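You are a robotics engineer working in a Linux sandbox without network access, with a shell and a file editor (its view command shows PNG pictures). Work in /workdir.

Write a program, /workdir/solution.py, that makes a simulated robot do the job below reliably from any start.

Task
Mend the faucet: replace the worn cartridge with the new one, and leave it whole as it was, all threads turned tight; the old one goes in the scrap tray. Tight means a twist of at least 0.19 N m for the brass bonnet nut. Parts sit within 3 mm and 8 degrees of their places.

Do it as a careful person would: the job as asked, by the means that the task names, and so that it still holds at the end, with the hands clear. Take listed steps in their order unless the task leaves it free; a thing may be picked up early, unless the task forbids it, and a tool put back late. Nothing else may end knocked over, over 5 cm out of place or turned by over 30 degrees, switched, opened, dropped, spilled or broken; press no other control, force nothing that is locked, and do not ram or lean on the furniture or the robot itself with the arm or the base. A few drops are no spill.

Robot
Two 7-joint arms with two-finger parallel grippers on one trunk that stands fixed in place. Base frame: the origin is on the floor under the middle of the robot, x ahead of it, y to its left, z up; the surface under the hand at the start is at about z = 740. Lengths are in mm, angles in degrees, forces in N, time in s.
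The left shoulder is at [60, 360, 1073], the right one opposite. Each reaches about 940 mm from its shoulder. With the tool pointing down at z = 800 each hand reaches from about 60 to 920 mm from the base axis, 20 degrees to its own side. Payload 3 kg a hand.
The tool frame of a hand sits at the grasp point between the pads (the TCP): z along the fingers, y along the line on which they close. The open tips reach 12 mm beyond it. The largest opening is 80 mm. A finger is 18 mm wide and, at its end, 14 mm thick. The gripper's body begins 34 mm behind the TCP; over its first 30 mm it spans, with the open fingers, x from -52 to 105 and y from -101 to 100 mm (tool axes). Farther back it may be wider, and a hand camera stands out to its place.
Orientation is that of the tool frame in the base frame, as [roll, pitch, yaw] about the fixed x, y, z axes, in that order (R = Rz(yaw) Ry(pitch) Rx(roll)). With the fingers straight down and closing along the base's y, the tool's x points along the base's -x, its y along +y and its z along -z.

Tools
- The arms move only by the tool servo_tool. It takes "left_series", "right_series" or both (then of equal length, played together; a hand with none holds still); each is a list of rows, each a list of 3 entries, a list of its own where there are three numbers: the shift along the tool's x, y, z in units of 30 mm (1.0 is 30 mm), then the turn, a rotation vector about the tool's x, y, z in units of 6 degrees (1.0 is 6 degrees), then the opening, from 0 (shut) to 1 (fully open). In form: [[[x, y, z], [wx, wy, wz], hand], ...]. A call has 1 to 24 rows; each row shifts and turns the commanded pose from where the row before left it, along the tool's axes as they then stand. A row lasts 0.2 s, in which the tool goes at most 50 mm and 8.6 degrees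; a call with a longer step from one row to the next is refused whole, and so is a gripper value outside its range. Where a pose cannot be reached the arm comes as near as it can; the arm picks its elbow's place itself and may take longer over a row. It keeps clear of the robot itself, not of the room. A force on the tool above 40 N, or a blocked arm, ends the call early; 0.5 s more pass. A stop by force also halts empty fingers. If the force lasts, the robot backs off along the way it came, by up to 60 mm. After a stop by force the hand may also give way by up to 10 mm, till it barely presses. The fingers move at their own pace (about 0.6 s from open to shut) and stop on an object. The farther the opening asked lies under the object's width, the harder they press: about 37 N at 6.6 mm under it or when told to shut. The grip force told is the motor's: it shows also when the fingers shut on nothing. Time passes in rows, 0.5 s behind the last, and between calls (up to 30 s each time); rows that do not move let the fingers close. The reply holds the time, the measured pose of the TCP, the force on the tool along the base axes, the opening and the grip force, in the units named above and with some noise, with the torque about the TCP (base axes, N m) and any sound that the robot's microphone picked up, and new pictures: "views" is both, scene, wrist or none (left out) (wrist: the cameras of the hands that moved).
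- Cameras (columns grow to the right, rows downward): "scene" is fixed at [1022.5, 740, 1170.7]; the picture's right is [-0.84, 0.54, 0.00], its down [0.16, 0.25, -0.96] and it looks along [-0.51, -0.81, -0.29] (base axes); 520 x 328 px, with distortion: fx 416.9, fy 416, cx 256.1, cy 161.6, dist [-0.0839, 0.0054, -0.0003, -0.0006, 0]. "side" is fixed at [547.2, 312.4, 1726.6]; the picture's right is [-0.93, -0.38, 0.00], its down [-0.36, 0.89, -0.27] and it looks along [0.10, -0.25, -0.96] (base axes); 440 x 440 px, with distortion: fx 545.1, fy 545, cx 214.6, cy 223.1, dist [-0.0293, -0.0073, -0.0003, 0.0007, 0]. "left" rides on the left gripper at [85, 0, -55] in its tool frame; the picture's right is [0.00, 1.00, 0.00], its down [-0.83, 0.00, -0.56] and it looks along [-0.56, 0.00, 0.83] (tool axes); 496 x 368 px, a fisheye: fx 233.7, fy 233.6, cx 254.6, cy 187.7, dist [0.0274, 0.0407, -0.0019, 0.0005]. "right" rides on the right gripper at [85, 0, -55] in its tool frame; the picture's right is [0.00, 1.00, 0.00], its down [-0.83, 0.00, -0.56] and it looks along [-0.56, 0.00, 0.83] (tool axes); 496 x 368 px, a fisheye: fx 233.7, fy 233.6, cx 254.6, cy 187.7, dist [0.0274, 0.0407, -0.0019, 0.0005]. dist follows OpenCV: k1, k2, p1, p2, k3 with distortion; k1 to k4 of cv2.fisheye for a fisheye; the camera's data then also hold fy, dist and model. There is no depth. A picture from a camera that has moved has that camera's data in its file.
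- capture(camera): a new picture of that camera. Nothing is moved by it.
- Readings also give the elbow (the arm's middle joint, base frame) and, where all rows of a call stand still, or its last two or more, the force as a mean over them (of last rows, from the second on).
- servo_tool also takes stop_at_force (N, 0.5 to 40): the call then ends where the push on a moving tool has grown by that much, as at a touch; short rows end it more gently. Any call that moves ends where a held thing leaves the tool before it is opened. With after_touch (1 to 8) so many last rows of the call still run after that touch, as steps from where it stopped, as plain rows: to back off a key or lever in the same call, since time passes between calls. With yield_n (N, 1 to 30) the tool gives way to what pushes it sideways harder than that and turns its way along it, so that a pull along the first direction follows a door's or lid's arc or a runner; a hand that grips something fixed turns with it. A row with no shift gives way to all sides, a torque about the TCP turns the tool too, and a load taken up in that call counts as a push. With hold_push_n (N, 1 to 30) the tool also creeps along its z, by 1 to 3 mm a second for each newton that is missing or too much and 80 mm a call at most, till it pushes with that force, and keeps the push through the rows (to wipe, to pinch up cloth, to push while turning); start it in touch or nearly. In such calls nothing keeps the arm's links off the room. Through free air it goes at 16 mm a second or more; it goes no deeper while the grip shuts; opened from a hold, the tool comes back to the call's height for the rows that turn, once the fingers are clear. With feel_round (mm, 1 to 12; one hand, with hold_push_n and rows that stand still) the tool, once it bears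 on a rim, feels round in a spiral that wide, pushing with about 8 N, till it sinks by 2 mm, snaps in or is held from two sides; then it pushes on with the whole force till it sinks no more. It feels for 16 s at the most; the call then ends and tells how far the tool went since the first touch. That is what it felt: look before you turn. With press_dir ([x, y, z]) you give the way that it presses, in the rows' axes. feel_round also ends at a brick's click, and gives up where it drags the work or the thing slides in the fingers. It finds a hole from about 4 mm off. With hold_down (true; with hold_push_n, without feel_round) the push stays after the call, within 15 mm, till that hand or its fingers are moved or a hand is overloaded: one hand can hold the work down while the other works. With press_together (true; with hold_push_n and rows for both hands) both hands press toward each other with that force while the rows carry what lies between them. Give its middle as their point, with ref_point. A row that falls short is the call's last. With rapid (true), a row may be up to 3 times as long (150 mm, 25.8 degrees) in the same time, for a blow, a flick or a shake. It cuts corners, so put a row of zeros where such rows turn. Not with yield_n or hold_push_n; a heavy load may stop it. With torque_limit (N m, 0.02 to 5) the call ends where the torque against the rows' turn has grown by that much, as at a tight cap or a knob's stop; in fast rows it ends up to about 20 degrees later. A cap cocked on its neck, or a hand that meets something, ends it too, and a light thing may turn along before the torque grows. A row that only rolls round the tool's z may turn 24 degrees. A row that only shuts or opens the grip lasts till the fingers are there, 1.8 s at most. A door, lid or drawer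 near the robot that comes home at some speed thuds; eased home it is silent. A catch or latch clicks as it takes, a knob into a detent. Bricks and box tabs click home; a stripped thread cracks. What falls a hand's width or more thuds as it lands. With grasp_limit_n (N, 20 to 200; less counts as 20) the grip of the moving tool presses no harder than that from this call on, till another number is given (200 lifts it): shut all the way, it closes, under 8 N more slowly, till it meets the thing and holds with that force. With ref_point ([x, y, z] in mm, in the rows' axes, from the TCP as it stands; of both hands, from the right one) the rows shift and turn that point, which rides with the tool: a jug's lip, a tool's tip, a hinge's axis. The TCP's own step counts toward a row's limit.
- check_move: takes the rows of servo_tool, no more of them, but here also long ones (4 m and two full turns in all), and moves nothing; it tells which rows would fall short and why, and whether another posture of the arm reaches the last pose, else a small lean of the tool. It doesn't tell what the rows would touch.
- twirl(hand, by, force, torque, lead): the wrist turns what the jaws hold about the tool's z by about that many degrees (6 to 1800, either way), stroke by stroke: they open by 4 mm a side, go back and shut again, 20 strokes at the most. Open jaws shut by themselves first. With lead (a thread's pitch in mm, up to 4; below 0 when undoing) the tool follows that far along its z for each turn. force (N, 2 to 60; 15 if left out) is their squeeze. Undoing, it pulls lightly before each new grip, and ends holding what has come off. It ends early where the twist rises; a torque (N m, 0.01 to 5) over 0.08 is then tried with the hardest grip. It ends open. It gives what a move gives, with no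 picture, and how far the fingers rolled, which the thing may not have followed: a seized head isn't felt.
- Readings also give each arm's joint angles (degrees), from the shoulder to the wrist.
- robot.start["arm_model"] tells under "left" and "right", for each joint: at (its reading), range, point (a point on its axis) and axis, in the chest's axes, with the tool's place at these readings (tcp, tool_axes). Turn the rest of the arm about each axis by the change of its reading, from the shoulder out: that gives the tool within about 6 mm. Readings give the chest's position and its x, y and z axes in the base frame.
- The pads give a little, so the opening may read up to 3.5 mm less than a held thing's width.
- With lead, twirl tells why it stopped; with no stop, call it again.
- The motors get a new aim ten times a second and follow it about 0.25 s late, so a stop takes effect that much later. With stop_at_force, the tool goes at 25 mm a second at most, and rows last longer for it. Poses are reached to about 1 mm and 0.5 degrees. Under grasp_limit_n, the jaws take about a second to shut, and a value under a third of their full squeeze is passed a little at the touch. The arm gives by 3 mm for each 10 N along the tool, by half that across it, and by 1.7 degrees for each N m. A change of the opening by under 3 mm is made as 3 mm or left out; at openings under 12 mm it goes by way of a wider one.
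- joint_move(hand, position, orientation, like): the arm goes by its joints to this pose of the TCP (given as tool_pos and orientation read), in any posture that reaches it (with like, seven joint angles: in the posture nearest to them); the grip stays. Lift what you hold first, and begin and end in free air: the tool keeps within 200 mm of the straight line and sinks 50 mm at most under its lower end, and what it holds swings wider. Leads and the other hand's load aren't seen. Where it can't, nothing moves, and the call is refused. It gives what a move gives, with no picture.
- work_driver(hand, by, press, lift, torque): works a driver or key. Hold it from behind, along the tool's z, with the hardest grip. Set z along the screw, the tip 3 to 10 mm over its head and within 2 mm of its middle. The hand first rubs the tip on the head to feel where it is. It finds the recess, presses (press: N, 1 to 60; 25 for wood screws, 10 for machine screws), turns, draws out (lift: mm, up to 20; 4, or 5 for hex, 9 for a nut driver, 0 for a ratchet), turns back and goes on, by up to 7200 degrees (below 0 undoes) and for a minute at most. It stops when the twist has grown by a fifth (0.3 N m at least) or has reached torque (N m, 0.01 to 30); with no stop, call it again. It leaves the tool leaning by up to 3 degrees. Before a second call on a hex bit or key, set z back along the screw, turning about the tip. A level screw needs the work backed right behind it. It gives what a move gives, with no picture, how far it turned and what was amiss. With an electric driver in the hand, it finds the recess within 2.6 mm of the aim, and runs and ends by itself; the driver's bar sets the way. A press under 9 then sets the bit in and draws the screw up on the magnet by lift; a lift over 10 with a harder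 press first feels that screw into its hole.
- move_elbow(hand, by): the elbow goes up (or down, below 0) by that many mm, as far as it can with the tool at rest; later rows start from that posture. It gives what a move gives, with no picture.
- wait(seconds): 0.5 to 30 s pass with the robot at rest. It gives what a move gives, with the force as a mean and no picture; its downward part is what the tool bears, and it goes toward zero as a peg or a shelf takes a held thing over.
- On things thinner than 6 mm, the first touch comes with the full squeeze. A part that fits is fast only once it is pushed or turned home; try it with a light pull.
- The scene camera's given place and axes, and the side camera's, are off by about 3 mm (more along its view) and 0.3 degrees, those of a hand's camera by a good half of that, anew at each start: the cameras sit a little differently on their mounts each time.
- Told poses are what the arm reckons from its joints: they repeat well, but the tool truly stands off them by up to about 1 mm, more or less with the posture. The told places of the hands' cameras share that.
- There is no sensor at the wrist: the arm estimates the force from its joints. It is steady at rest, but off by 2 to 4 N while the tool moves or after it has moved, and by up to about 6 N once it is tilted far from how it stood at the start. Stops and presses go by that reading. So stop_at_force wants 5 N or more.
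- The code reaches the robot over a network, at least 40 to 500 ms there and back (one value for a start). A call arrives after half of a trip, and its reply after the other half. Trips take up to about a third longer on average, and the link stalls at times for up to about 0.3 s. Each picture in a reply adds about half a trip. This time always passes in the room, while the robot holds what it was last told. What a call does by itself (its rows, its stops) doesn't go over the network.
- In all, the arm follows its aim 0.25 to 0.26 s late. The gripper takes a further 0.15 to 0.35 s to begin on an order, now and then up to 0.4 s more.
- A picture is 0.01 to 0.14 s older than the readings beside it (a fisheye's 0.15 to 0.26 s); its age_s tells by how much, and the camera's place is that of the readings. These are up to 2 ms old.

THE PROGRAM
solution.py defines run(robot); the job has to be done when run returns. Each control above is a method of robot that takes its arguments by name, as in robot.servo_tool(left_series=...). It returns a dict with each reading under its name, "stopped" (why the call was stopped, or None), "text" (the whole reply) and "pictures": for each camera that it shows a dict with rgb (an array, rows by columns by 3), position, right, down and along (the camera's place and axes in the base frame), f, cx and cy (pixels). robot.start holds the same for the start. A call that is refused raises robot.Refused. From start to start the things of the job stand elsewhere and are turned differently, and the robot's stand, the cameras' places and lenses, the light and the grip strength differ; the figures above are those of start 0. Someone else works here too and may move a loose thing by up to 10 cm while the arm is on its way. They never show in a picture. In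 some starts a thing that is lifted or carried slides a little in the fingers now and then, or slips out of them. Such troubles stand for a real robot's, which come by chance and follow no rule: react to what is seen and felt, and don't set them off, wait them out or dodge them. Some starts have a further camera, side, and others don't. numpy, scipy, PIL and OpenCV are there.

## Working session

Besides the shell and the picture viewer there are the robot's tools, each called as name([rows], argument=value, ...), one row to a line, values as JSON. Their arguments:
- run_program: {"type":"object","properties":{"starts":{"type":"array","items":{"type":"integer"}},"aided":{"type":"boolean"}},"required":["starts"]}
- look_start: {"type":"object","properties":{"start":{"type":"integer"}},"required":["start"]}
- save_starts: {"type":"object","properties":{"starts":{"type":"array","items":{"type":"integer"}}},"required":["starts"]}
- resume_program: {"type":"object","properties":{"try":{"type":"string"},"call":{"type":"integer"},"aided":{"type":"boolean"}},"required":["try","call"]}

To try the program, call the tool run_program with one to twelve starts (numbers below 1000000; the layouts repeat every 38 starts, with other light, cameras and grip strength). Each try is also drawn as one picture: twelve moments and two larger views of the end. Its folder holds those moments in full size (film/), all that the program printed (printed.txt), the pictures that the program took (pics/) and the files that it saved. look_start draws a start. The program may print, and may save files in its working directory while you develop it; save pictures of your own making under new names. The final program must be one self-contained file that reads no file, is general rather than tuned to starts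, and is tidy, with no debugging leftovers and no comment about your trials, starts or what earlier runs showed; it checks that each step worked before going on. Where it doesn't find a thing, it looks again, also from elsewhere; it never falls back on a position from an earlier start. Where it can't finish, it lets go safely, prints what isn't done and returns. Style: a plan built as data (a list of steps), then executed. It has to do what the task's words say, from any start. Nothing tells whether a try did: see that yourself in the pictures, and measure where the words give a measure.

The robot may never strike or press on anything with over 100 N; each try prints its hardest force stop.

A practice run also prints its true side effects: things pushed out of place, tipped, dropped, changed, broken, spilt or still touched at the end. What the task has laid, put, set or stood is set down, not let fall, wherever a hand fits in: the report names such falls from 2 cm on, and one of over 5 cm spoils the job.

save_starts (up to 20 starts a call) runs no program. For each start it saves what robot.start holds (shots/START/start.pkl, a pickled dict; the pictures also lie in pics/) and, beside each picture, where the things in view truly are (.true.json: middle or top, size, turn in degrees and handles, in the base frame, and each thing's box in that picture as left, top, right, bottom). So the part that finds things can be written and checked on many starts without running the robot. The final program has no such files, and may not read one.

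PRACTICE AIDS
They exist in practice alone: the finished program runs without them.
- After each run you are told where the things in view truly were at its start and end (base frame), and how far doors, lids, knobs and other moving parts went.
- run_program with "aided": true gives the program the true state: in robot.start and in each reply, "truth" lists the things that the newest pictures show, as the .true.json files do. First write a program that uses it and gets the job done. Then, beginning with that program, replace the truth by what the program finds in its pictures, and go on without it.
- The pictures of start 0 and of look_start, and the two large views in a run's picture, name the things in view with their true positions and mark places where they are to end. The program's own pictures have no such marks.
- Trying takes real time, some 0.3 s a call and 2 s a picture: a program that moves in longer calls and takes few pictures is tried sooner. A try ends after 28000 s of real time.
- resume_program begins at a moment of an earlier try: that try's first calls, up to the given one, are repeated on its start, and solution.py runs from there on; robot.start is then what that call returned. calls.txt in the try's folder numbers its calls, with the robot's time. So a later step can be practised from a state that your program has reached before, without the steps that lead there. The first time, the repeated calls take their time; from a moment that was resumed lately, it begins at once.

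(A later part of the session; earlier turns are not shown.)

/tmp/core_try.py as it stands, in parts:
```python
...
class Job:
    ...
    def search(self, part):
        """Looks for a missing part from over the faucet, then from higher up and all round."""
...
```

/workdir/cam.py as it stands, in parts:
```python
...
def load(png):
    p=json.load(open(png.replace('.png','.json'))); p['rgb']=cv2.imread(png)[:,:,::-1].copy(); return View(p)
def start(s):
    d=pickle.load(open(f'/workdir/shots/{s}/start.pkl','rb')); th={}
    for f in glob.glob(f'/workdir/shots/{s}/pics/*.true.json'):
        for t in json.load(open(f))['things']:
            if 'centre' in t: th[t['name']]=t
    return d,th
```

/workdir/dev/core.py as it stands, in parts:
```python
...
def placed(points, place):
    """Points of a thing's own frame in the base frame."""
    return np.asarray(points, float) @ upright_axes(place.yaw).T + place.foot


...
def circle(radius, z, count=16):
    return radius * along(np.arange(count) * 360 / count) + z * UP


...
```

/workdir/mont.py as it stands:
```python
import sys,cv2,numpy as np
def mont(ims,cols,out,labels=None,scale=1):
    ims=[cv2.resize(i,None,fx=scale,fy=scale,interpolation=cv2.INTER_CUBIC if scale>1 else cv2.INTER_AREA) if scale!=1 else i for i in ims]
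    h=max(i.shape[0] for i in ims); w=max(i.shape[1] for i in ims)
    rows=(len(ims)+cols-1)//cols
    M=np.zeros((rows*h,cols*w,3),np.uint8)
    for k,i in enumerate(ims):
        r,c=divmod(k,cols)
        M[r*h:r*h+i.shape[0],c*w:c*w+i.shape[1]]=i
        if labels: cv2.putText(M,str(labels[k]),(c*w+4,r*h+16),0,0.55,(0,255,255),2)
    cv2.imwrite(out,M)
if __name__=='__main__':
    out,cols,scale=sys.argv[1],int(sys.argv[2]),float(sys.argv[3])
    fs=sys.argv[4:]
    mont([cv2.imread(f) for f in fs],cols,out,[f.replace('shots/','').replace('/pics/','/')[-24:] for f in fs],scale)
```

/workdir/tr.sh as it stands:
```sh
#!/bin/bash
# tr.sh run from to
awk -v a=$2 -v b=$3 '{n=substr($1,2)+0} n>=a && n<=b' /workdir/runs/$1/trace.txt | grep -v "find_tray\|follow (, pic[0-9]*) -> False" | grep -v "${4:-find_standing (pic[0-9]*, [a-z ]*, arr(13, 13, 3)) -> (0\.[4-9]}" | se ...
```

View /workdir/runs/066_start11/film.png

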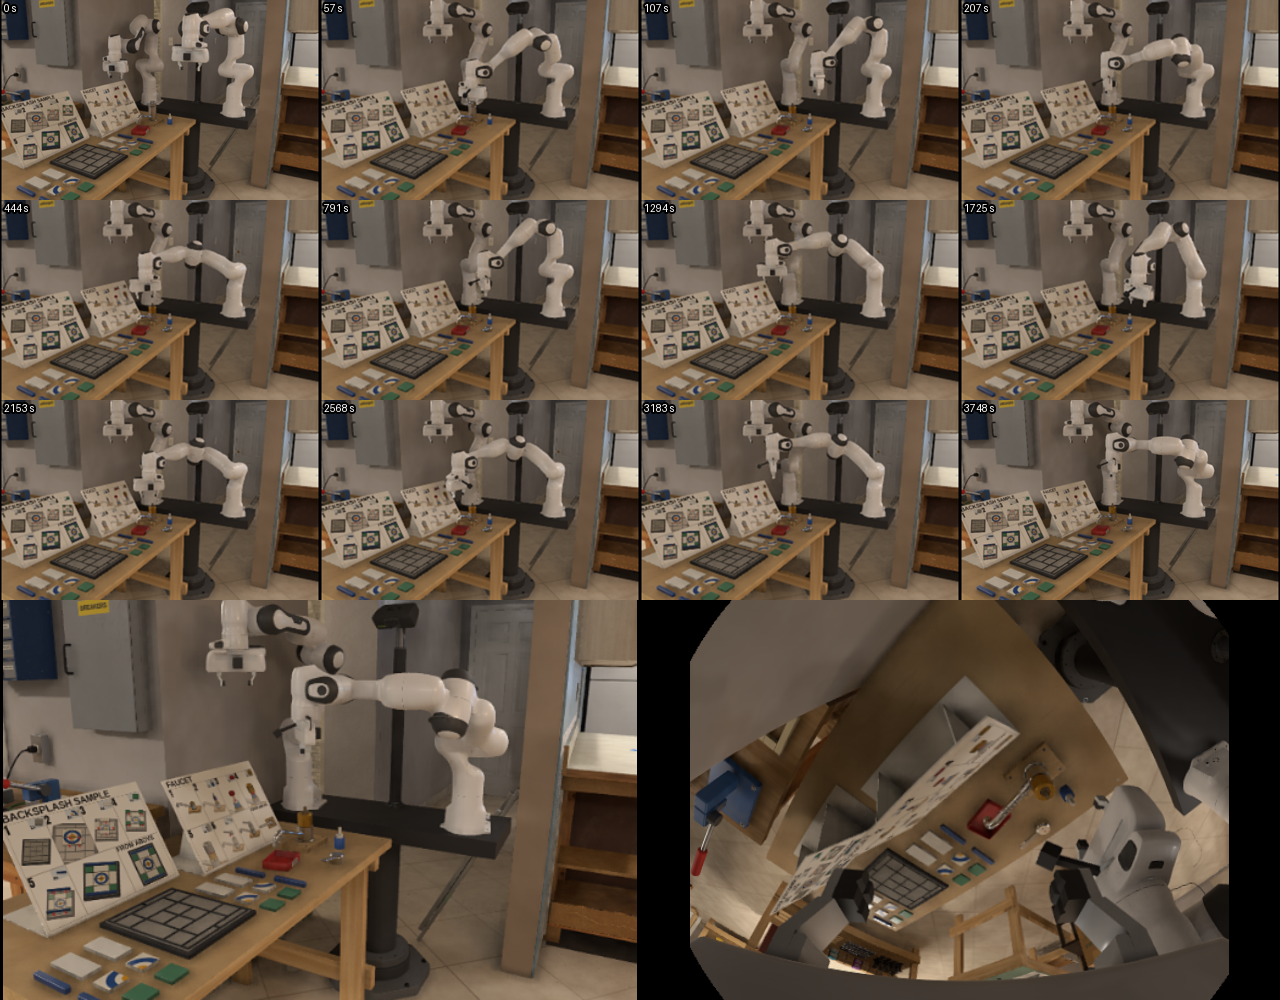

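```bash
cd /workdir; ls runs/066_start11 | head; grep -c . runs/066_start11/printed.txt; echo; for d in runs/0[3-6]*; do n=$(grep -c "left the tool\|slipped out" $d/printed.txt 2>/dev/null); if [ "$n" != "0" ] && [ -n "$n" ]; then echo "$(basename $d) slips=$n | $(grep "left the tool\|slipped out" $d/printed.txt | sed 's/.*While trying to //; s/:.*//' | tr '\n' ';') | $(tail -1 $d/printed.txt | cut -c1-50) | notseen=$(grep -c 'not to be seen' $d/printed.txt)"; fi; done; echo; ./tr.sh 066_start11 326 336 | cut -c1-200; ./tr.sh 066_start11 440 448 | cut -c1-200; ./tr.sh 066_start11 878 890 | cut -c1-200
```

```text
calls.txt
film
film.png
log.pkl
pics
printed.txt
solution.py
trace.txt
8

031_start8 slips=1 | put the ring back; | [316] The faucet is mended. | notseen=0
035_start22 slips=1 | drop; | [155] Not done: drop; drop; drop; drop; drop; drop | notseen=3
035_start5 slips=1 | drop; | [155] Not done: drop; drop; drop; drop; drop; drop | notseen=3
040_start25 slips=1 | push the dome back on; | [782] Not done: push the dome back on; push the le | notseen=3
040_start6 slips=1 | put the nut back; | [320] The faucet is mended. | notseen=0
048_start9 slips=1 | [65]   mishap the arm was stopped (stopped in row 4 (left hand); | [170] The faucet is mended. | notseen=0
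051_start40 slips=3 | unscrew the nut;unscrew the nut;unscrew the nut; | [220] Not done: unscrew the nut; take off the ring | notseen=1
051_start73 slips=1 | push in the new cartridge; | [368] The faucet is mended. | notseen=0
051_start75 slips=1 | push the lever back on; | [333] The faucet is mended. | notseen=0
054_start76 slips=1 | push in the new cartridge; | [360] The faucet is mended. | notseen=0
059_start99 slips=1 | take off the lever; | [476] Not done: take off the lever; take off the d | notseen=4
060_start99 slips=1 | take off the lever; | [395] The faucet is mended. | notseen=0
061_start128 slips=1 | take off the lever; | The faucet is mended. | notseen=0
061_start129 slips=1 | take off the dome; | The faucet is mended. | notseen=0
062_start135 slips=2 | take off the ring;put the ring back; | The faucet is mended. | notseen=0
062_start136 slips=1 | push in the new cartridge; | The faucet is mended. | notseen=0
062_start141 slips=1 | take off the dome; | The faucet is mended. | notseen=0
065_start16 slips=1 | put the nut back; | [295] Not done: put the nut back; tighten the nut; | notseen=0
065_start5 slips=1 | unscrew the nut; | [376] The faucet is mended. | notseen=0
066_start11 slips=1 | take off the dome; | [889] Not done: take off the dome; unscrew the nut | notseen=2
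066_start16 slips=1 | push the lever back on; | [1073] Not done: push the lever back on; take the  | notseen=6

[326]    mv14 t1290.8 [504.0, -169.8, 934.7] [-179.8, 0.0, 129.9] F[-2.4, -1.6, -0.4] Tz-0.13 g79.9   
[328]    mv14 t1294.5 [497.6, -234.0, 1015.4] [179.7, 0.3, -143.4] F[-1.6, -2.0, -0.1] Tz-0.09 g79.9   
[329] find_lying ((pic323, pic325, pic327, pic329), dome) -> (0.24, Pose([ 529.18 -162.16  759.26] tilt82 top>90 x[ 0.2  -0.13  0.97])) 2.5s
[329] find_lying ((pic315, pic317, pic319, pic321), dome) -> (0.24, Pose([124.33 154.48 755.27] tilt83 top>37 x[ 0.07 -0.28  0.96])) 26.2s
[330]    mv19 t1329.5 [113.8, 112.6, 938.1] [179.8, 0.6, -171.8] F[-1.0, 0.0, 0.2] Tz0.0 g79.9  STOP row 17 : the arm was blocked; the commanded pose is now the measured one ['the left forearm leant o
[331]    move_elbow [-236.2, 439.1, 1186.9] [28.9, -75.5, 64.1, 174.1, 62.3, 77.9, 42.6]
[331] PRINT While trying to take off the dome: the arm was stopped (row 17 : the arm was blocked; the commanded pose is now the measured one).
[331] > stand_up (, dome)
[331] > locate (, dome)
[332]    mv10 t1333.1 [340.2, -37.3, 934.6] [-180.0, -0.1, -144.8] F[-2.4, -0.8, -0.4] Tz-0.06 g79.9   ['the left forearm leant on something, up to 9 N', 'stops so far: 1']
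[334]    mv14 t1336.8 [345.3, 26.0, 935.4] [-179.7, 0.1, 130.5] F[-1.1, -0.6, -0.4] Tz-0.09 g79.9   ['stops so far: 1']
[336]    mv14 t1340.4 [408.5, 21.8, 935.1] [-179.9, 0.1, 45.7] F[-1.9, -0.5, 1.0] Tz-0.12 g79.9   ['stops so far: 1']
[440]    mv14 t1817.7 [411.0, -66.9, 934.7] [-179.8, 0.2, 129.2] F[-0.8, -1.9, 0.6] Tz-0.07 g79.9   ['stops so far: 1']
[442]    mv14 t1821.3 [404.8, -131.2, 935.3] [179.9, 0.1, -144.8] F[-1.7, -1.6, -0.5] Tz-0.12 g79.9   ['stops so far: 1']
[443] find_lying ((pic437, pic439, pic441, pic443), dome) -> (0.17, Pose([ 480.98 -128.03  788.33] tilt92 top>-99 x[ 0.02 -0.04  1.  ])) 2.1s
[443] find_lying ((pic429, pic431, pic433, pic435), dome) -> (0.22, Pose([105.67 163.46 768.54] tilt88 top>30 x[-0.12  0.14  0.98])) 27.7s
[444]    mv15 t1855.0 [113.6, 112.7, 933.4] [-179.9, 0.8, -173.9] F[-1.4, -1.4, -0.5] Tz-0.11 g79.9  STOP row 12 : the arm was blocked; the commanded pose is now the measured one ['the left forearm le
[445]    move_elbow [-243.9, 432.9, 1166.3] [27.6, -78.8, 67.1, 174.1, 65.7, 80.6, 39.2]
[445] PRINT While trying to take off the dome: the arm was stopped (row 12 : the arm was blocked; the commanded pose is now the measured one).
[445] > stand_up (, dome)
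[445] > locate (, dome)
[446]    mv1 t1856.7 [113.1, 112.4, 934.7] [-180.0, 0.7, -173.9] F[-1.5, -0.8, -1.2] Tz-0.11 g79.9   ['stops so far: 2']
[447]    mv10 t1859.3 [340.6, -37.4, 935.3] [-180.0, 0.1, -144.8] F[-0.9, -0.6, -0.4] Tz-0.09 g79.9   ['stops so far: 2']
[879]    mv14 t3704.0 [344.5, -80.1, 1049.4] [179.9, 0.2, 122.8] F[-1.2, -2.8, -1.4] Tz-0.03 g73.8   ['stops so far: 2']
[881]    mv14 t3707.6 [344.6, -80.4, 1050.1] [180.0, 0.2, 33.1] F[0.3, 0.0, -1.8] Tz-0.15 g73.8   ['stops so far: 2']
[883]    mv14 t3711.3 [345.5, -79.9, 1050.0] [-180.0, 0.1, -57.1] F[-1.1, -0.9, -0.9] Tz-0.02 g73.8   ['stops so far: 2']
[884] find_lying ((pic878, pic880, pic882, pic884), dome) -> (0.27, Pose([123.68 146.95 757.55] tilt82 top>39 x[ 0.02 -0.25  0.97])) 26.2s
[885]    mv11 t3742.1 [136.5, 104.1, 935.1] [-179.8, 0.1, -73.5] F[-0.4, -1.1, -0.1] Tz-0.05 g73.8   ['stops so far: 2']
[887]    mv16 t3743.6 [142.1, 114.4, 935.0] [179.9, 0.0, -54.6] F[-1.2, -1.8, -2.9] Tz-0.03 g73.8   ['stops so far: 2']
[887] PRINT While trying to take off the dome: the arm was stopped (out of reach).
[887] > stand_up (, dome)
[887] > locate (, dome)
[888]    mv17 t3746.5 [446.1, -107.5, 943.8] [180.0, 0.2, -49.7] F[-0.6, 0.5, 0.5] Tz-0.12 g73.8   ['stops so far: 2']
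[888] PRINT While trying to take off the dome: the arm was stopped (out of reach).
[889]    mv4 t3748.1 [445.1, -107.2, 1050.7] [180.0, 0.1, -49.7] F[-1.4, 0.0, -2.1] Tz-0.1 g73.8   ['stops so far: 2']
[889] PRINT Not done: take off the dome; unscrew the nut; take off the ring; put the worn cartridge in the tray; push in the new cartridge; put the ring back; put the nut back; tighten the nut; push t
```

```bash
cd /workdir; cat dev/an.py; cat > t58.py <<'EOF'
import sys,glob,re,pickle; sys.path.insert(0,'dev')
import numpy as np, cv2
sys.argv=['x']
import core as C
class OldPart:
    def __new__(cls,*a): return {p.name:p for p in vars(C).values() if isinstance(p,C.Part)}[a[0]]
class U(pickle.Unpickler):
    def find_class(s,m,n): return OldPart if n=='Part' else super().find_class(m,n)
tiles=[];seen=set()
for f in sorted(glob.glob('runs/0[56]*/log.pkl'),reverse=True):
    try: L=U(open(f,'rb')).load()
    except Exception as e: continue
    st=int(re.search(r'start(\d+)',f).group(1))
    if 'bench' not in L or 'inland' not in L['bench'] or 'base' in L or st%38 in seen: continue
    b=L['bench']; seen.add(st%38); n=int(b['room'].size**.5+.5)
    S,R,I=b['spots'].reshape(n,n,3),b['room'].reshape(n,n),b['inland'].reshape(n,n)
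    im=np.zeros((n,n,3),np.uint8); im[I>0]=(70,70,70); im[R>0]=(110,150,190); im[R>38]=(140,200,240)
    im=cv2.resize(im,None,fx=4,fy=4,interpolation=0); px=lambda p:tuple(int(v) for v in (p[:2]-S[0,0,:2])/3+2)
    cv2.circle(im,px(b['faucet'].foot),8,(255,255,255),-1); cv2.line(im,px(b['faucet'].foot),px(C.placed([184,0,0],b['faucet'])),(255,255,255),3)
    cv2.polylines(im,[np.array([px(p) for p in C.placed([[55,42,0],[-55,42,0],[-55,-42,0],[55,-42,0]],b['tray'])])],True,(0,0,255),1)
    out=[]
    sn=[s for s in L['snaps'] if s[1]=='put the worn cartridge in the tray']
    if sn:
        for k,p in sn[0][2]['bench']['places'].items():
            if k.startswith('worn'): continue
            col={'lever':(0,255,0),'dome':(255,0,255),'nut':(0,200,255),'ring':(0,0,255)}.get(k,(255,0,0)); cv2.circle(im,px(p.foot),6,col,-1)
            x,y=(p.foot[:2]-S[0,0,:2])/12; out.append(f'{k[:4]} {I[int(y+.5),int(x+.5)]:.0f}')
    cv2.circle(im,px(np.zeros(3)),20,(200,200,200),2)
    cv2.putText(im,f.split('/')[1],(3,12),0,0.4,(255,255,255)); tiles.append(im); print(f.split('/')[1],'faucet',I[n//2,n//2],out)
tiles=tiles[:20]; tiles+=[tiles[0]*0]*(-len(tiles)%5)
cv2.imwrite('view/b1.png',np.vstack([np.hstack(tiles[i:i+5]) for i in range(0,len(tiles),5)]))
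EOF
python3 t58.py
```

```text
import sys,pickle,glob,os,cv2,numpy as np
sys.path.insert(0,'/workdir'); sys.path.insert(0,'/workdir/dev')
import core
from core import *
from mont import mont
np.set_printoptions(precision=2,suppress=True,linewidth=200)
NAMES={'lever':'faucet lever','dome':'chrome dome','nut':'brass bonnet nut','ring':'limit ring','new cartridge':'new cartridge','worn cartridge':'worn cartridge'}
PARTS={p.name:p for p in (LEVER,DOME,NUT,RING,NEW,WORN)}
class OldPart:
    def __new__(cls,*a): return PARTS[a[0]]
class OldHold:
    def __new__(cls,*a): return Hold(*(list(a)+[0]*9)[:len(Hold._fields)])
class U(pickle.Unpickler):
    def find_class(s,m,n): return {'Part':OldPart,'Hold':OldHold}.get(n) or super().find_class(m,n)
class Run:
    def __init__(s,d):
        s.d=d if os.path.isdir(d) else glob.glob(f'/workdir/runs/{d}')[0]; s.L=U(open(s.d+'/log.pkl','rb')).load(); s.name=os.path.basename(s.d); s.start=int(s.name.split('start')[1])
    def pic(s,n,final=True):
        side,mount,tool=s.L['mount'][n]; data=dict(s.L['calls'][n-1][2]['pictures'][side]); data['rgb']=cv2.imread(s.file(n))[:,:,::-1].copy()
        if final and side==s.L.get('side'): mount=s.L['mount'][max(s.L['mount'])][1]
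        p=Picture(data,s.grey(side),mount); p.tool=tool; p.n=n; return p
    def grey(s,side):
        if not hasattr(s,'g'): s.g={}
        if side not in s.g: s.g[side]=np.concatenate([cv2.imread(s.file(k))[-12:-4:2,100:400:4,::-1] for k in [k for k in sorted(s.L['mount']) if s.L['mount'][k][0]==side][:10]])
        return s.g[side]
    def file(s,n):
        fs=sorted((f for f in glob.glob(s.d+'/pics/*.png') if int(os.path.basename(f).split('_')[0])>0),key=lambda f:int(os.path.basename(f).split('_')[0])); ns=sorted(s.L['mount'])
        return fs[len(fs)-len(ns)+ns.index(n)]
    def truth(s,n,name):
        for t in s.L['calls'][n-1][2].get('truth') or []:
            if t['name']==NAMES.get(name,name) and 'centre' in t: return t
    def trace(s,name): return [(n,a,r) for n,k,a,r in s.L['trace'] if k==name]
def runs(*pats): return [Run(d) for p in pats for d in sorted(glob.glob(f'/workdir/runs/{p}_start*'),key=lambda d:int(d.split('start')[-1])) if os.path.exists(d+'/log.pkl')]
def crop(p,pts,size=300,col=None,margin=1.3):
    uv=p.project(pts); lo=uv.min(0); hi=uv.max(0); cc=(lo+hi)/2; z=size/(hi-lo).max()/margin
    im=cv2.warpAffine(p.rgb[:,:,::-1],np.float32([[z,0,size/2-z*cc[0]],[0,z,size/2-z*cc[1]]]),(size,size),flags=cv2.INTER_CUBIC); im=np.clip(im*1.3,0,255).astype(np.uint8)
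    for i,q in enumerate((uv-cc)*z+size/2): cv2.circle(im,tuple(np.round(q).astype(int)),1,(0,255,0) if col is None else col[i],-1)
    return im
def held_points(p,part,off,pitch):
    tcp,axes=p.tool; A=axes*[-1,1,-1]@upright_axes(0.,-pitch); foot=tcp+A@off
    return foot,A,foot+outline(part)[0]@(A*[-1,-1,1]).T
066_start19 faucet 203.99078 ['new  196', 'leve 71', 'dome 122', 'nut 80', 'ring 139']
066_start16 faucet 205.80008 ['new  87', 'leve 105', 'dome 71', 'nut 63', 'ring 252']
066_start11 faucet 210.0 []
065_start7 faucet 207.0 ['new  99', 'leve 66', 'dome 153', 'nut 159', 'ring 63']
065_start5 faucet 205.80008 ['new  67', 'leve 63', 'dome 80', 'nut 174', 'ring 92']
065_start138 faucet 205.80008 ['new  147', 'leve 87', 'dome 139', 'nut 79', 'ring 209']
065_start12 faucet 203.99078 ['new  122', 'leve 61', 'dome 219', 'nut 86', 'ring 55']
065_start1 faucet 207.0 ['new  126', 'leve 84', 'dome 75', 'nut 66', 'ring 114']
063_start134 faucet 207.0 ['new  210', 'leve 90', 'dome 87', 'nut 75', 'ring 114']
059_start99 faucet 203.99078 []
059_start98 faucet 203.99078 ['new  95', 'leve 71', 'dome 139', 'nut 209', 'ring 53']
059_start97 faucet 182.9256 ['new  51', 'leve 57', 'dome 103', 'nut 42', 'ring 99']
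059_start94 faucet 203.99078 ['new  40', 'leve 71', 'dome 78', 'nut 189', 'ring 139']
059_start93 faucet 207.0 ['new  96', 'leve 45', 'dome 51', 'nut 66', 'ring 45']
059_start91 faucet 205.80008 ['new  206', 'leve 97', 'dome 105', 'nut 99', 'ring 71']
059_start90 faucet 205.80008 ['new  160', 'leve 71', 'dome 71', 'nut 78', 'ring 67']
059_start89 faucet 203.99078 ['new  239', 'leve 97', 'dome 124', 'nut 155', 'ring 78']
059_start102 faucet 205.80008 ['new  105', 'leve 80', 'dome 133', 'nut 97', 'ring 217']
054_start86 faucet 248.38152 ['new  145', 'leve 99', 'dome 153', 'nut 122', 'ring 128']
054_start85 faucet 205.80008 ['new  133', 'leve 74', 'dome 80', 'nut 65', 'ring 65']
054_start84 faucet 203.99078 ['new  28', 'leve 71', 'dome 164', 'nut 82', 'ring 63']
054_start82 faucet 205.80008 ['new  92', 'leve 71', 'dome 71', 'nut 71', 'ring 155']
054_start80 faucet 205.7721 ['new  198', 'leve 84', 'dome 102', 'nut 78', 'ring 42']
054_start79 faucet 203.99078 ['new  103', 'leve 97', 'dome 133', 'nut 181', 'ring 124']
054_start76 faucet 205.80008 ['new  95', 'leve 57', 'dome 97', 'nut 40', 'ring 34']
051_start75 faucet 205.80008 ['new  158', 'leve 97', 'dome 204', 'nut 204', 'ring 88']
051_start74 faucet 205.80008 ['new  105', 'leve 78', 'dome 133', 'nut 65', 'ring 120']
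051_start73 faucet 203.99078 ['new  147', 'leve 97', 'dome 162', 'nut 86', 'ring 71']
051_start72 faucet 203.99078 ['new  97', 'leve 61', 'dome 85', 'nut 88', 'ring 103']
051_start71 faucet 208.12561 ['new  141', 'leve 88', 'dome 167', 'nut 107', 'ring 107']
051_start70 faucet 201.60008 ['new  77', 'leve 101', 'dome 76', 'nut 50', 'ring 36']
051_start69 faucet 246.5722 ['new  141', 'leve 119', 'dome 147', 'nut 131', 'ring 78']
051_start68 faucet 172.78145 ['new  113', 'leve 78', 'dome 123', 'nut 78', 'ring 137']
051_start67 faucet 205.80008 ['new  80', 'leve 97', 'dome 97', 'nut 57', 'ring 46']
051_start63 faucet 206.96286 ['new  97', 'leve 82', 'dome 160', 'nut 80', 'ring 130']
051_start40 faucet 187.53957 []
```

View /workdir/view/b1.png

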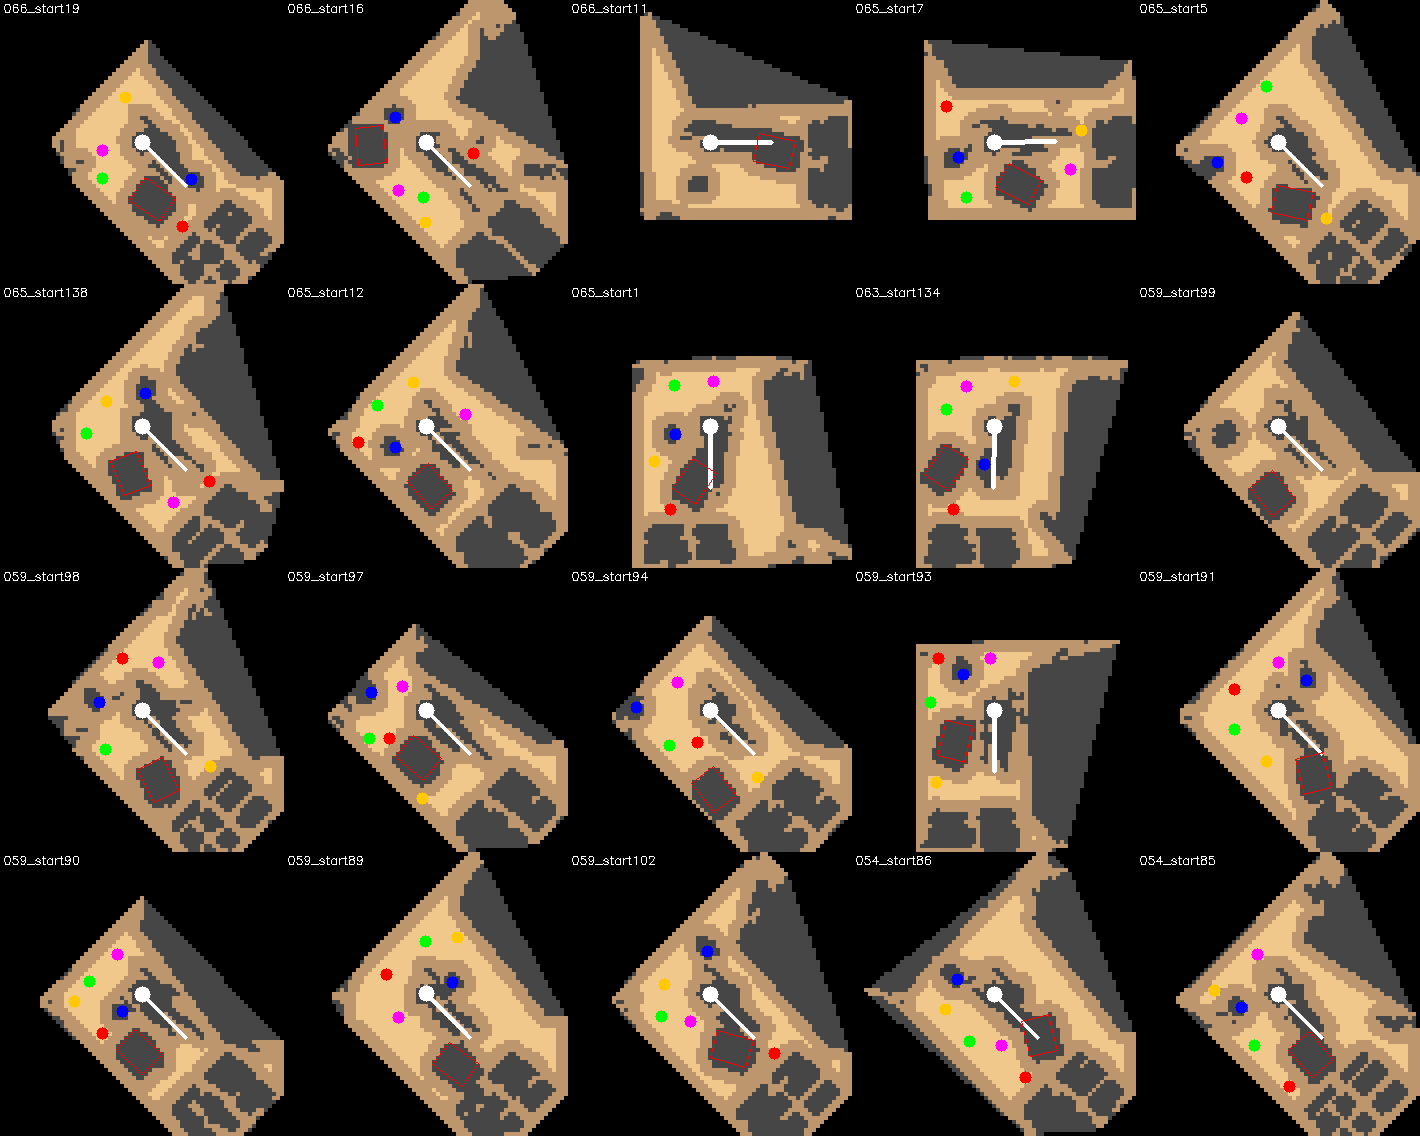

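```bash
cd /workdir; cat dev/dropper.py; for r in 031_start8 040_start25 040_start6 048_start9 051_start40 051_start73 051_start75 054_start76 059_start99 060_start99 065_start16 065_start5 066_start11 066_start16; do echo "== $r"; grep "left the tool" runs/$r/trace.txt | grep -v "PRINT\|mishap" | head -1 | cut -c1-75; n=$(grep -n "left the tool" runs/$r/trace.txt | head -1 | cut -d: -f1); tail -n +$n runs/$r/trace.txt | grep "find_lying.*-> (0\.\(3[3-9]\|[4-9]\)" | head -1 | sed 's/(pic.*), \([a-z ]*\),.*) ->/\1/' | cut -c1-120; done
```

```text
import sys; sys.path.insert(0,'/workdir/dev')
import wrap as W, core, numpy as np
from core import *
NAMES={'lever':'faucet lever','dome':'chrome dome','nut':'brass bonnet nut','ring':'limit ring','new cartridge':'new cartridge','worn cartridge':'worn cartridge'}
def truth(job,part):
    for t in job.arm.reply.get('truth') or []:
        if t['name']==NAMES[part.name] and 'centre' in t: return t
def rng(job): return np.random.default_rng(int(abs(job.bench.faucet.foot[0]*1e4+job.bench.faucet.yaw*1e3))+len(W.LOG['calls']))
def drop(job,part):
    job.take(part); R=rng(job)
    arm=job.arm; b=job.bench
    far=span(b.spots-arm.shoulder); room=b.room.copy(); b.room=np.where(far<720,room,0)
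    try: tcp,h,l=b.parking_pose(job.hold)
    except Mishap: b.room=room; tcp,h,l=b.parking_pose(job.hold)
    b.room=room
    tcp=arm.nearest_reachable(at_height(tcp+0.1*(b.faucet.foot-tcp),950),40)
    lean=R.choice([-80,-95,-135] if part is not LEVER else [-100,-135,-140])
    h=bearing(tcp-arm.shoulder)-arm.sign*R.uniform(95,115)
    z=950 if lean>-110 else 1030
    job.go(at_height(tcp,z),h,0.)
    try: job.go(at_height(tcp,z),h,float(lean))
    except Mishap as e: W.note(f'lean cut {e}')
    job.hold=None; arm.set_jaws(80)
    job.go(at_height(tcp,z),h,0.); arm.lift_elbow(); job.go(at_height(tcp,950)); arm.look(); t=truth(job,part); W.note(f'DROP {part.name} lean {lean} at {tcp} -> {t}')
    if t: job.bench.room[span(job.bench.spots-np.array(t['centre']))<60]=0; job.bench.room=np.minimum(job.bench.room,span(job.bench.spots-np.array(t['centre']))-30); job.fallen=getattr(job,'fallen',{})|{part:t}
def photos(job):
    c=job.bench.faucet.foot
    for turn in job.sweep((-120,0,120)): job.look_from(at_height(c,HIGH_Z),turn)
    for part,t in job.fallen.items():
        if t['centre'][2]<700: continue
        W.note('PHOTO '+part.name)
        for turn in job.sweep((-110,0,110)): job.look_from(at_height(np.array(t['centre'])+rng(job).normal(0,8,3),TRAVEL_Z),turn)
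def probe(job):
    arm=job.arm; job.rise(); b=job.bench
    i=np.argmax(np.minimum(b.room,70)+np.minimum(np.min([span(b.spots-p.foot) for p in b.places.values()],0),200)/2-np.maximum(span(b.spots-arm.shoulder)-680,0)); s=b.spots[i]; arm.set_jaws(50)
    W.note(f'spot {s} room {b.room[i]}')
    h=bearing(s-arm.shoulder)-arm.sign*100
    job.go(at_height(s,935),h,0.); job.go(at_height(s,810))
    for lean in (30,38,46,-50,-58,-66,-74):
        job.go(at_height(s,810),h,float(lean)); job.feel_down(at_height(s,745),step=2.5); W.note(f'PROBE {lean} {arm.reading("tool_pos")[2]-740} {arm.reading("joint angles")} {arm.reply["stopped"]}'); job.go(at_height(s,810))
    job.go(None,h,0.); job.rise()
def topple(job,part):
    job.take(part); R=rng(job); arm=job.arm; b=job.bench
    lean=float(R.choice([-75,-80,-130] if part is not LEVER else [-90,-135,-135])); z={-75:830,-80:840,-90:860,-130:960,-135:975}[lean]
    spots,merit=b.free_spots(part,30); spot,h=(a.ravel() for a in np.meshgrid(range(len(spots)),np.arange(0.,360,20)))
    tcp=spots[spot]*[1,1,0]+z*UP; axes=tool_axes(h,lean); side=np.abs(np.sin(np.radians(h-bearing(tcp-arm.shoulder))))
    ok=(np.abs(arm.wrist_turn(tcp,h))<90)&(arm.spare_reach(tcp,axes)>20)&(arm.spare_reach(at_height(tcp[0],0)*0+tcp*[1,1,0]+975*UP)>10)&(side>0.85)
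    room=b.clearance(part,hand_shape(60,(0,0,0,75,-130)),tcp,h,np.full(len(h),lean),b.obstacles(part)); m=np.where(ok,merit[spot]+2*np.minimum(room,25)+R.normal(0,3,len(h)),-1e9); i=m.argmax()
    h=arm.mid_heading(tcp[i])+arm.wrist_turn(tcp[i],h[i]); tcp=tcp[i]; W.note(f'TOPPLE {tcp} {h} {lean} room {room[i]} {m[i]}')
    top=at_height(tcp,max(z,950)); job.go(top,h,0.)
    try: job.go(top,h,lean); job.go(tcp)
    except Mishap as e: W.note(f'lean cut {e}')
    job.hold=None; arm.set_jaws(80); job.go(top); job.go(top,h,0.); arm.lift_elbow(); job.go(at_height(tcp,935)); arm.look(); t=truth(job,part)
    say=lambda t:t and (t['centre'],t['tilt'])
    core.print(f'DROP {part.name} lean {lean} -> {say(t)}')
    if not t or t['centre'][2]<700: return
    b.pending=tcp
def fix(job,part):
    b=job.bench; say=lambda t:t and (t['centre'],t['tilt'])
    if getattr(b,'pending',None) is None: return
    job.missing[part]=b.pending; b.pending=None
    for k in range(2):
        try: job.recover(); break
        except Mishap as e: core.print(f'  mishap {e}')
    job.missing.pop(part,None); core.print(f'  END {say(truth(job,part))} est {b.places.get(part) and b.places[part].foot}')
== 031_start8
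[177]    mv14 t331.7 [760.5, -170.0, 935.4] [-180.0, 0.3, -169.3] F[1.4, -0
== 040_start25
== 040_start6
[201]    mv5 t336.1 [428.9, -72.6, 888.7] [179.9, -0.1, -100.0] F[-0.8, -1.
[211] find_lying (nut (0.55, Pose([434.48 -64.09 761.09] tilt0 top>-43 x[ 1.    0.02 -0.01])) 1.4s
== 048_start9
[65]    mv5 t124.7 [559.9, -133.2, 867.0] [-179.9, 0.0, -143.7] F[0.0, -1.2
[75] find_lying (lever (0.46, Pose([ 539.66 -214.12  754.01] tilt173 top>-17 x[ 0.99 -0.06  0.11])) 5.9s
== 051_start40
[104]    mv3 t190.2 [653.7, 46.3, 934.7] [-179.9, 0.1, -127.8] F[-0.4, -2.7
[113] find_lying (nut (0.50, Pose([654.08  46.07 837.49] tilt1 top>-71 x[ 1.   -0.01 -0.  ])) 3.5s
== 051_start73
[163]    mv22 t272.4 [610.2, -114.8, 934.5] [179.9, 0.0, -105.2] F[0.6, 1.9
[172] find_lying (new cartridge (0.60, Pose([555.21 -66.78 756.89] tilt90 top>138 x[0.02 0.03 1.  ])) 1.6s
== 051_start75
[294]    mv5 t596.6 [617.1, -215.5, 911.8] [-179.9, -0.1, -134.1] F[-0.3, 0
[304] find_lying (lever (0.39, Pose([ 612.26 -218.9   753.1 ] tilt2 top>-90 x[0.69 0.72 0.03])) 6.1s
== 054_start76
[165]    mv4 t314.0 [455.2, -26.7, 921.6] [-179.8, 0.2, 10.1] F[1.1, 0.8, -
[175] find_lying (new cartridge (0.50, Pose([458.5  -23.88 776.88] tilt0 top>64 x[ 1.    0.02 -0.  ])) 1.0s
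== 059_start99
[34]    mv2 t52.2 [619.0, 10.5, 935.5] [179.7, -0.1, 44.8] F[1.3, 0.3, -0.3
== 060_start99
[34]    mv2 t50.0 [619.3, 11.0, 935.3] [179.8, 0.2, 44.7] F[2.1, 1.1, -1.3]
[51] find_lying (lever (0.35, Pose([511.71  85.87 763.05] tilt91 top>-63 x[ 0.89  0.45 -0.04])) 2.4s
== 065_start16
[257]    mv24 t473.4 [741.1, 47.3, 843.9] [-179.8, -23.8, -47.0] F[0.4, 0.8
[267] find_lying (nut (0.40, Pose([729.21 155.17 760.9 ] tilt178 top>111 x[-1.    0.03  0.01])) 1.6s
== 065_start5
[104]    mv3 t188.5 [618.5, -60.2, 936.6] [179.9, -0.2, -136.4] F[1.4, -0.8
[113] find_lying (nut (0.52, Pose([618.81 -60.   837.38] tilt0 top>-102 x[1. 0. 0.])) 4.5s
== 066_start11
[56]    mv13 t99.5 [374.7, -7.6, 935.1] [179.9, 0.0, 179.9] F[-1.3, -1.8, -
[193] find_lying (dome (0.38, Pose([667.98 -82.71 774.61] tilt107 top>-81 x[-0.08 -0.3   0.95])) 25.4s
== 066_start16
[423]    mv5 t794.1 [596.1, 158.2, 935.5] [179.9, 0.2, 145.5] F[0.3, 0.7, -
[992] find_lying (lever (0.36, Pose([683.78 295.32 753.11] tilt79 top>38 x[ 0.57 -0.52 -0.64])) 17.7stail: invalid number of lines: ‘+’
```

```bash
cd /workdir; grep -n "find_lying\|> tip\|PRINT" runs/066_start11/trace.txt | sed 's/(pic[0-9]*, pic[0-9]*, pic[0-9]*, pic[0-9]*), //; s/, arr([0-9, ]*)//; s/ x\[.*//' | cut -d: -f2- | cut -c1-130 | head -60; grep -n "> tip" runs/066_start16/trace.txt | cut -c1-140
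```

```text
[56] PRINT While trying to take off the dome: the arm was stopped (stopped in row 13 (left hand): the held thing left the tool; th
[65] find_lying (dome) -> (0.17, Pose([447.49 -65.54 785.11] tilt89 top>1
[73] find_lying (dome) -> (0.26, Pose([ 496.55 -218.35  768.93] tilt87 top>16
[81] find_lying (dome) -> (0.21, Pose([ 534.93 -214.65  755.64] tilt88 top>-100
[81] find_lying (dome) -> (0.29, Pose([439.03 -99.17 769.52] tilt86 top>1
[89] find_lying (dome) -> (0.15, Pose([428.33 -82.12 785.87] tilt93 top>167
[89] find_lying (dome) -> (0.24, Pose([267.7  -91.89 767.61] tilt87 top>180
[97] find_lying (dome) -> (0.14, Pose([ 267.37 -102.53  769.35] tilt90 top>177
[105] find_lying (dome) -> (0.29, Pose([ 544.62 -107.12  782.37] tilt87 top>-92
[113] find_lying (dome) -> (0.19, Pose([ 501.88 -125.29  784.63] tilt96 top>-88
[113] find_lying (dome) -> (0.28, Pose([ 636.96 -212.19  770.45] tilt90 top>-89
[121] find_lying (dome) -> (0.22, Pose([ 636.86 -199.6   774.13] tilt89 top>79
[121] find_lying (dome) -> (0.27, Pose([561.48 -51.93 779.48] tilt92 top>-87
[129] find_lying (dome) -> (0.16, Pose([553.42 -54.27 786.46] tilt103 top>-86
[137] find_lying (dome) -> (0.23, Pose([591.06 -56.41 772.79] tilt95 top>-175
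[145] find_lying (dome) -> (0.16, Pose([638.93 -45.63 772.23] tilt96 top>-86
[145] find_lying (dome) -> (0.21, Pose([ 668.81 -118.98  769.77] tilt87 top>-88
[153] find_lying (dome) -> (0.15, Pose([ 676.58 -103.45  768.86] tilt92 top>-76
[153] find_lying (dome) -> (0.19, Pose([538.76 177.99 766.41] tilt89 top>90
[161] find_lying (dome) -> (0.26, Pose([ 538.58 -211.73  763.96] tilt80 top>-82
[169] find_lying (dome) -> (0.22, Pose([ 536.71 -163.74  759.26] tilt101 top>-89
[169] find_lying (dome) -> (0.25, Pose([448.3  -67.65 783.12] tilt89 top>0
[177] find_lying (dome) -> (0.15, Pose([ 484.57 -114.45  786.88] tilt89 top>90
[177] find_lying (dome) -> (0.24, Pose([ 541.07 -164.06  737.54] tilt96 top>105
[185] find_lying (dome) -> (0.19, Pose([ 493.81 -182.33  766.85] tilt96 top>-86
[193] find_lying (dome) -> (0.38, Pose([667.98 -82.71 774.61] tilt107 top>-81
[201] find_lying (dome) -> (0.21, Pose([667.54 -35.34 776.81] tilt90 top>-79
[201] find_lying (dome) -> (0.35, Pose([649.58 -97.37 780.1 ] tilt103 top>-84
[209] find_lying (dome) -> (0.16, Pose([678.87 -58.23 777.44] tilt105 top>92
[209] find_lying (dome) -> (0.30, Pose([ 499.71 -158.9   747.98] tilt82 top>89
[209] PRINT While trying to take off the dome: the dome is not to be seen.
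[217] find_lying (dome) -> (0.17, Pose([450.23 -78.62 780.49] tilt86 top>-1
[225] find_lying (dome) -> (0.26, Pose([ 497.31 -219.05  767.05] tilt86 top>16
[233] find_lying (dome) -> (0.20, Pose([ 535.71 -213.54  756.56] tilt85 top>-97
[233] find_lying (dome) -> (0.24, Pose([ 268.73 -176.37  771.68] tilt88 top>179
[241] find_lying (dome) -> (0.15, Pose([ 269.29 -130.77  771.09] tilt86 top>-180
[241] find_lying (dome) -> (0.24, Pose([449.87 -60.84 781.95] tilt91 top>-0
[249] find_lying (dome) -> (0.17, Pose([ 484.36 -108.63  783.78] tilt88 top>89
[257] find_lying (dome) -> (0.29, Pose([ 637.9  -211.5   772.33] tilt89 top>-88
[265] find_lying (dome) -> (0.17, Pose([ 686.93 -229.63  768.64] tilt89 top>-105
[265] find_lying (dome) -> (0.26, Pose([545.16 -53.16 785.08] tilt90 top>-90
[273] find_lying (dome) -> (0.15, Pose([546.03 -41.33 784.08] tilt91 top>91
[273] find_lying (dome) -> (0.26, Pose([ 545.41 -106.5   784.15] tilt91 top>89
[281] find_lying (dome) -> (0.18, Pose([ 558.58 -106.27  786.55] tilt92 top>89
[289] find_lying (dome) -> (0.24, Pose([590.77 -50.23 773.01] tilt99 top>-173
[297] find_lying (dome) -> (0.17, Pose([642.15 -42.68 775.49] tilt96 top>-91
[297] find_lying (dome) -> (0.20, Pose([535.13 177.77 767.04] tilt88 top>90
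[305] find_lying (dome) -> (0.14, Pose([576.03 225.2  767.23] tilt94 top>45
[305] find_lying (dome) -> (0.20, Pose([461.05 177.88 766.95] tilt88 top>90
[313] find_lying (dome) -> (0.12, Pose([470.76 213.78 768.64] tilt97 top>-40
[321] find_lying (dome) -> (0.29, Pose([ 533.17 -204.33  774.27] tilt105 top>91
[329] find_lying (dome) -> (0.24, Pose([ 529.18 -162.16  759.26] tilt82 top>90
[329] find_lying (dome) -> (0.24, Pose([124.33 154.48 755.27] tilt83 top>37
[331] PRINT While trying to take off the dome: the arm was stopped (stopped in row 17 (left hand): the arm was blocked; the comman
[339] find_lying (dome) -> (0.19, Pose([448.5  -65.21 783.79] tilt85 top>-5
[347] find_lying (dome) -> (0.28, Pose([ 497.35 -219.2   768.25] tilt87 top>16
[355] find_lying (dome) -> (0.22, Pose([ 501.27 -188.21  773.41] tilt86 top>84
[355] find_lying (dome) -> (0.29, Pose([ 549.46 -206.73  773.16] tilt78 top>-86
[363] find_lying (dome) -> (0.20, Pose([ 531.17 -161.41  764.46] tilt88 top>95
[363] find_lying (dome) -> (0.27, Pose([442.28 -63.84 758.02] tilt82 top>-11
```

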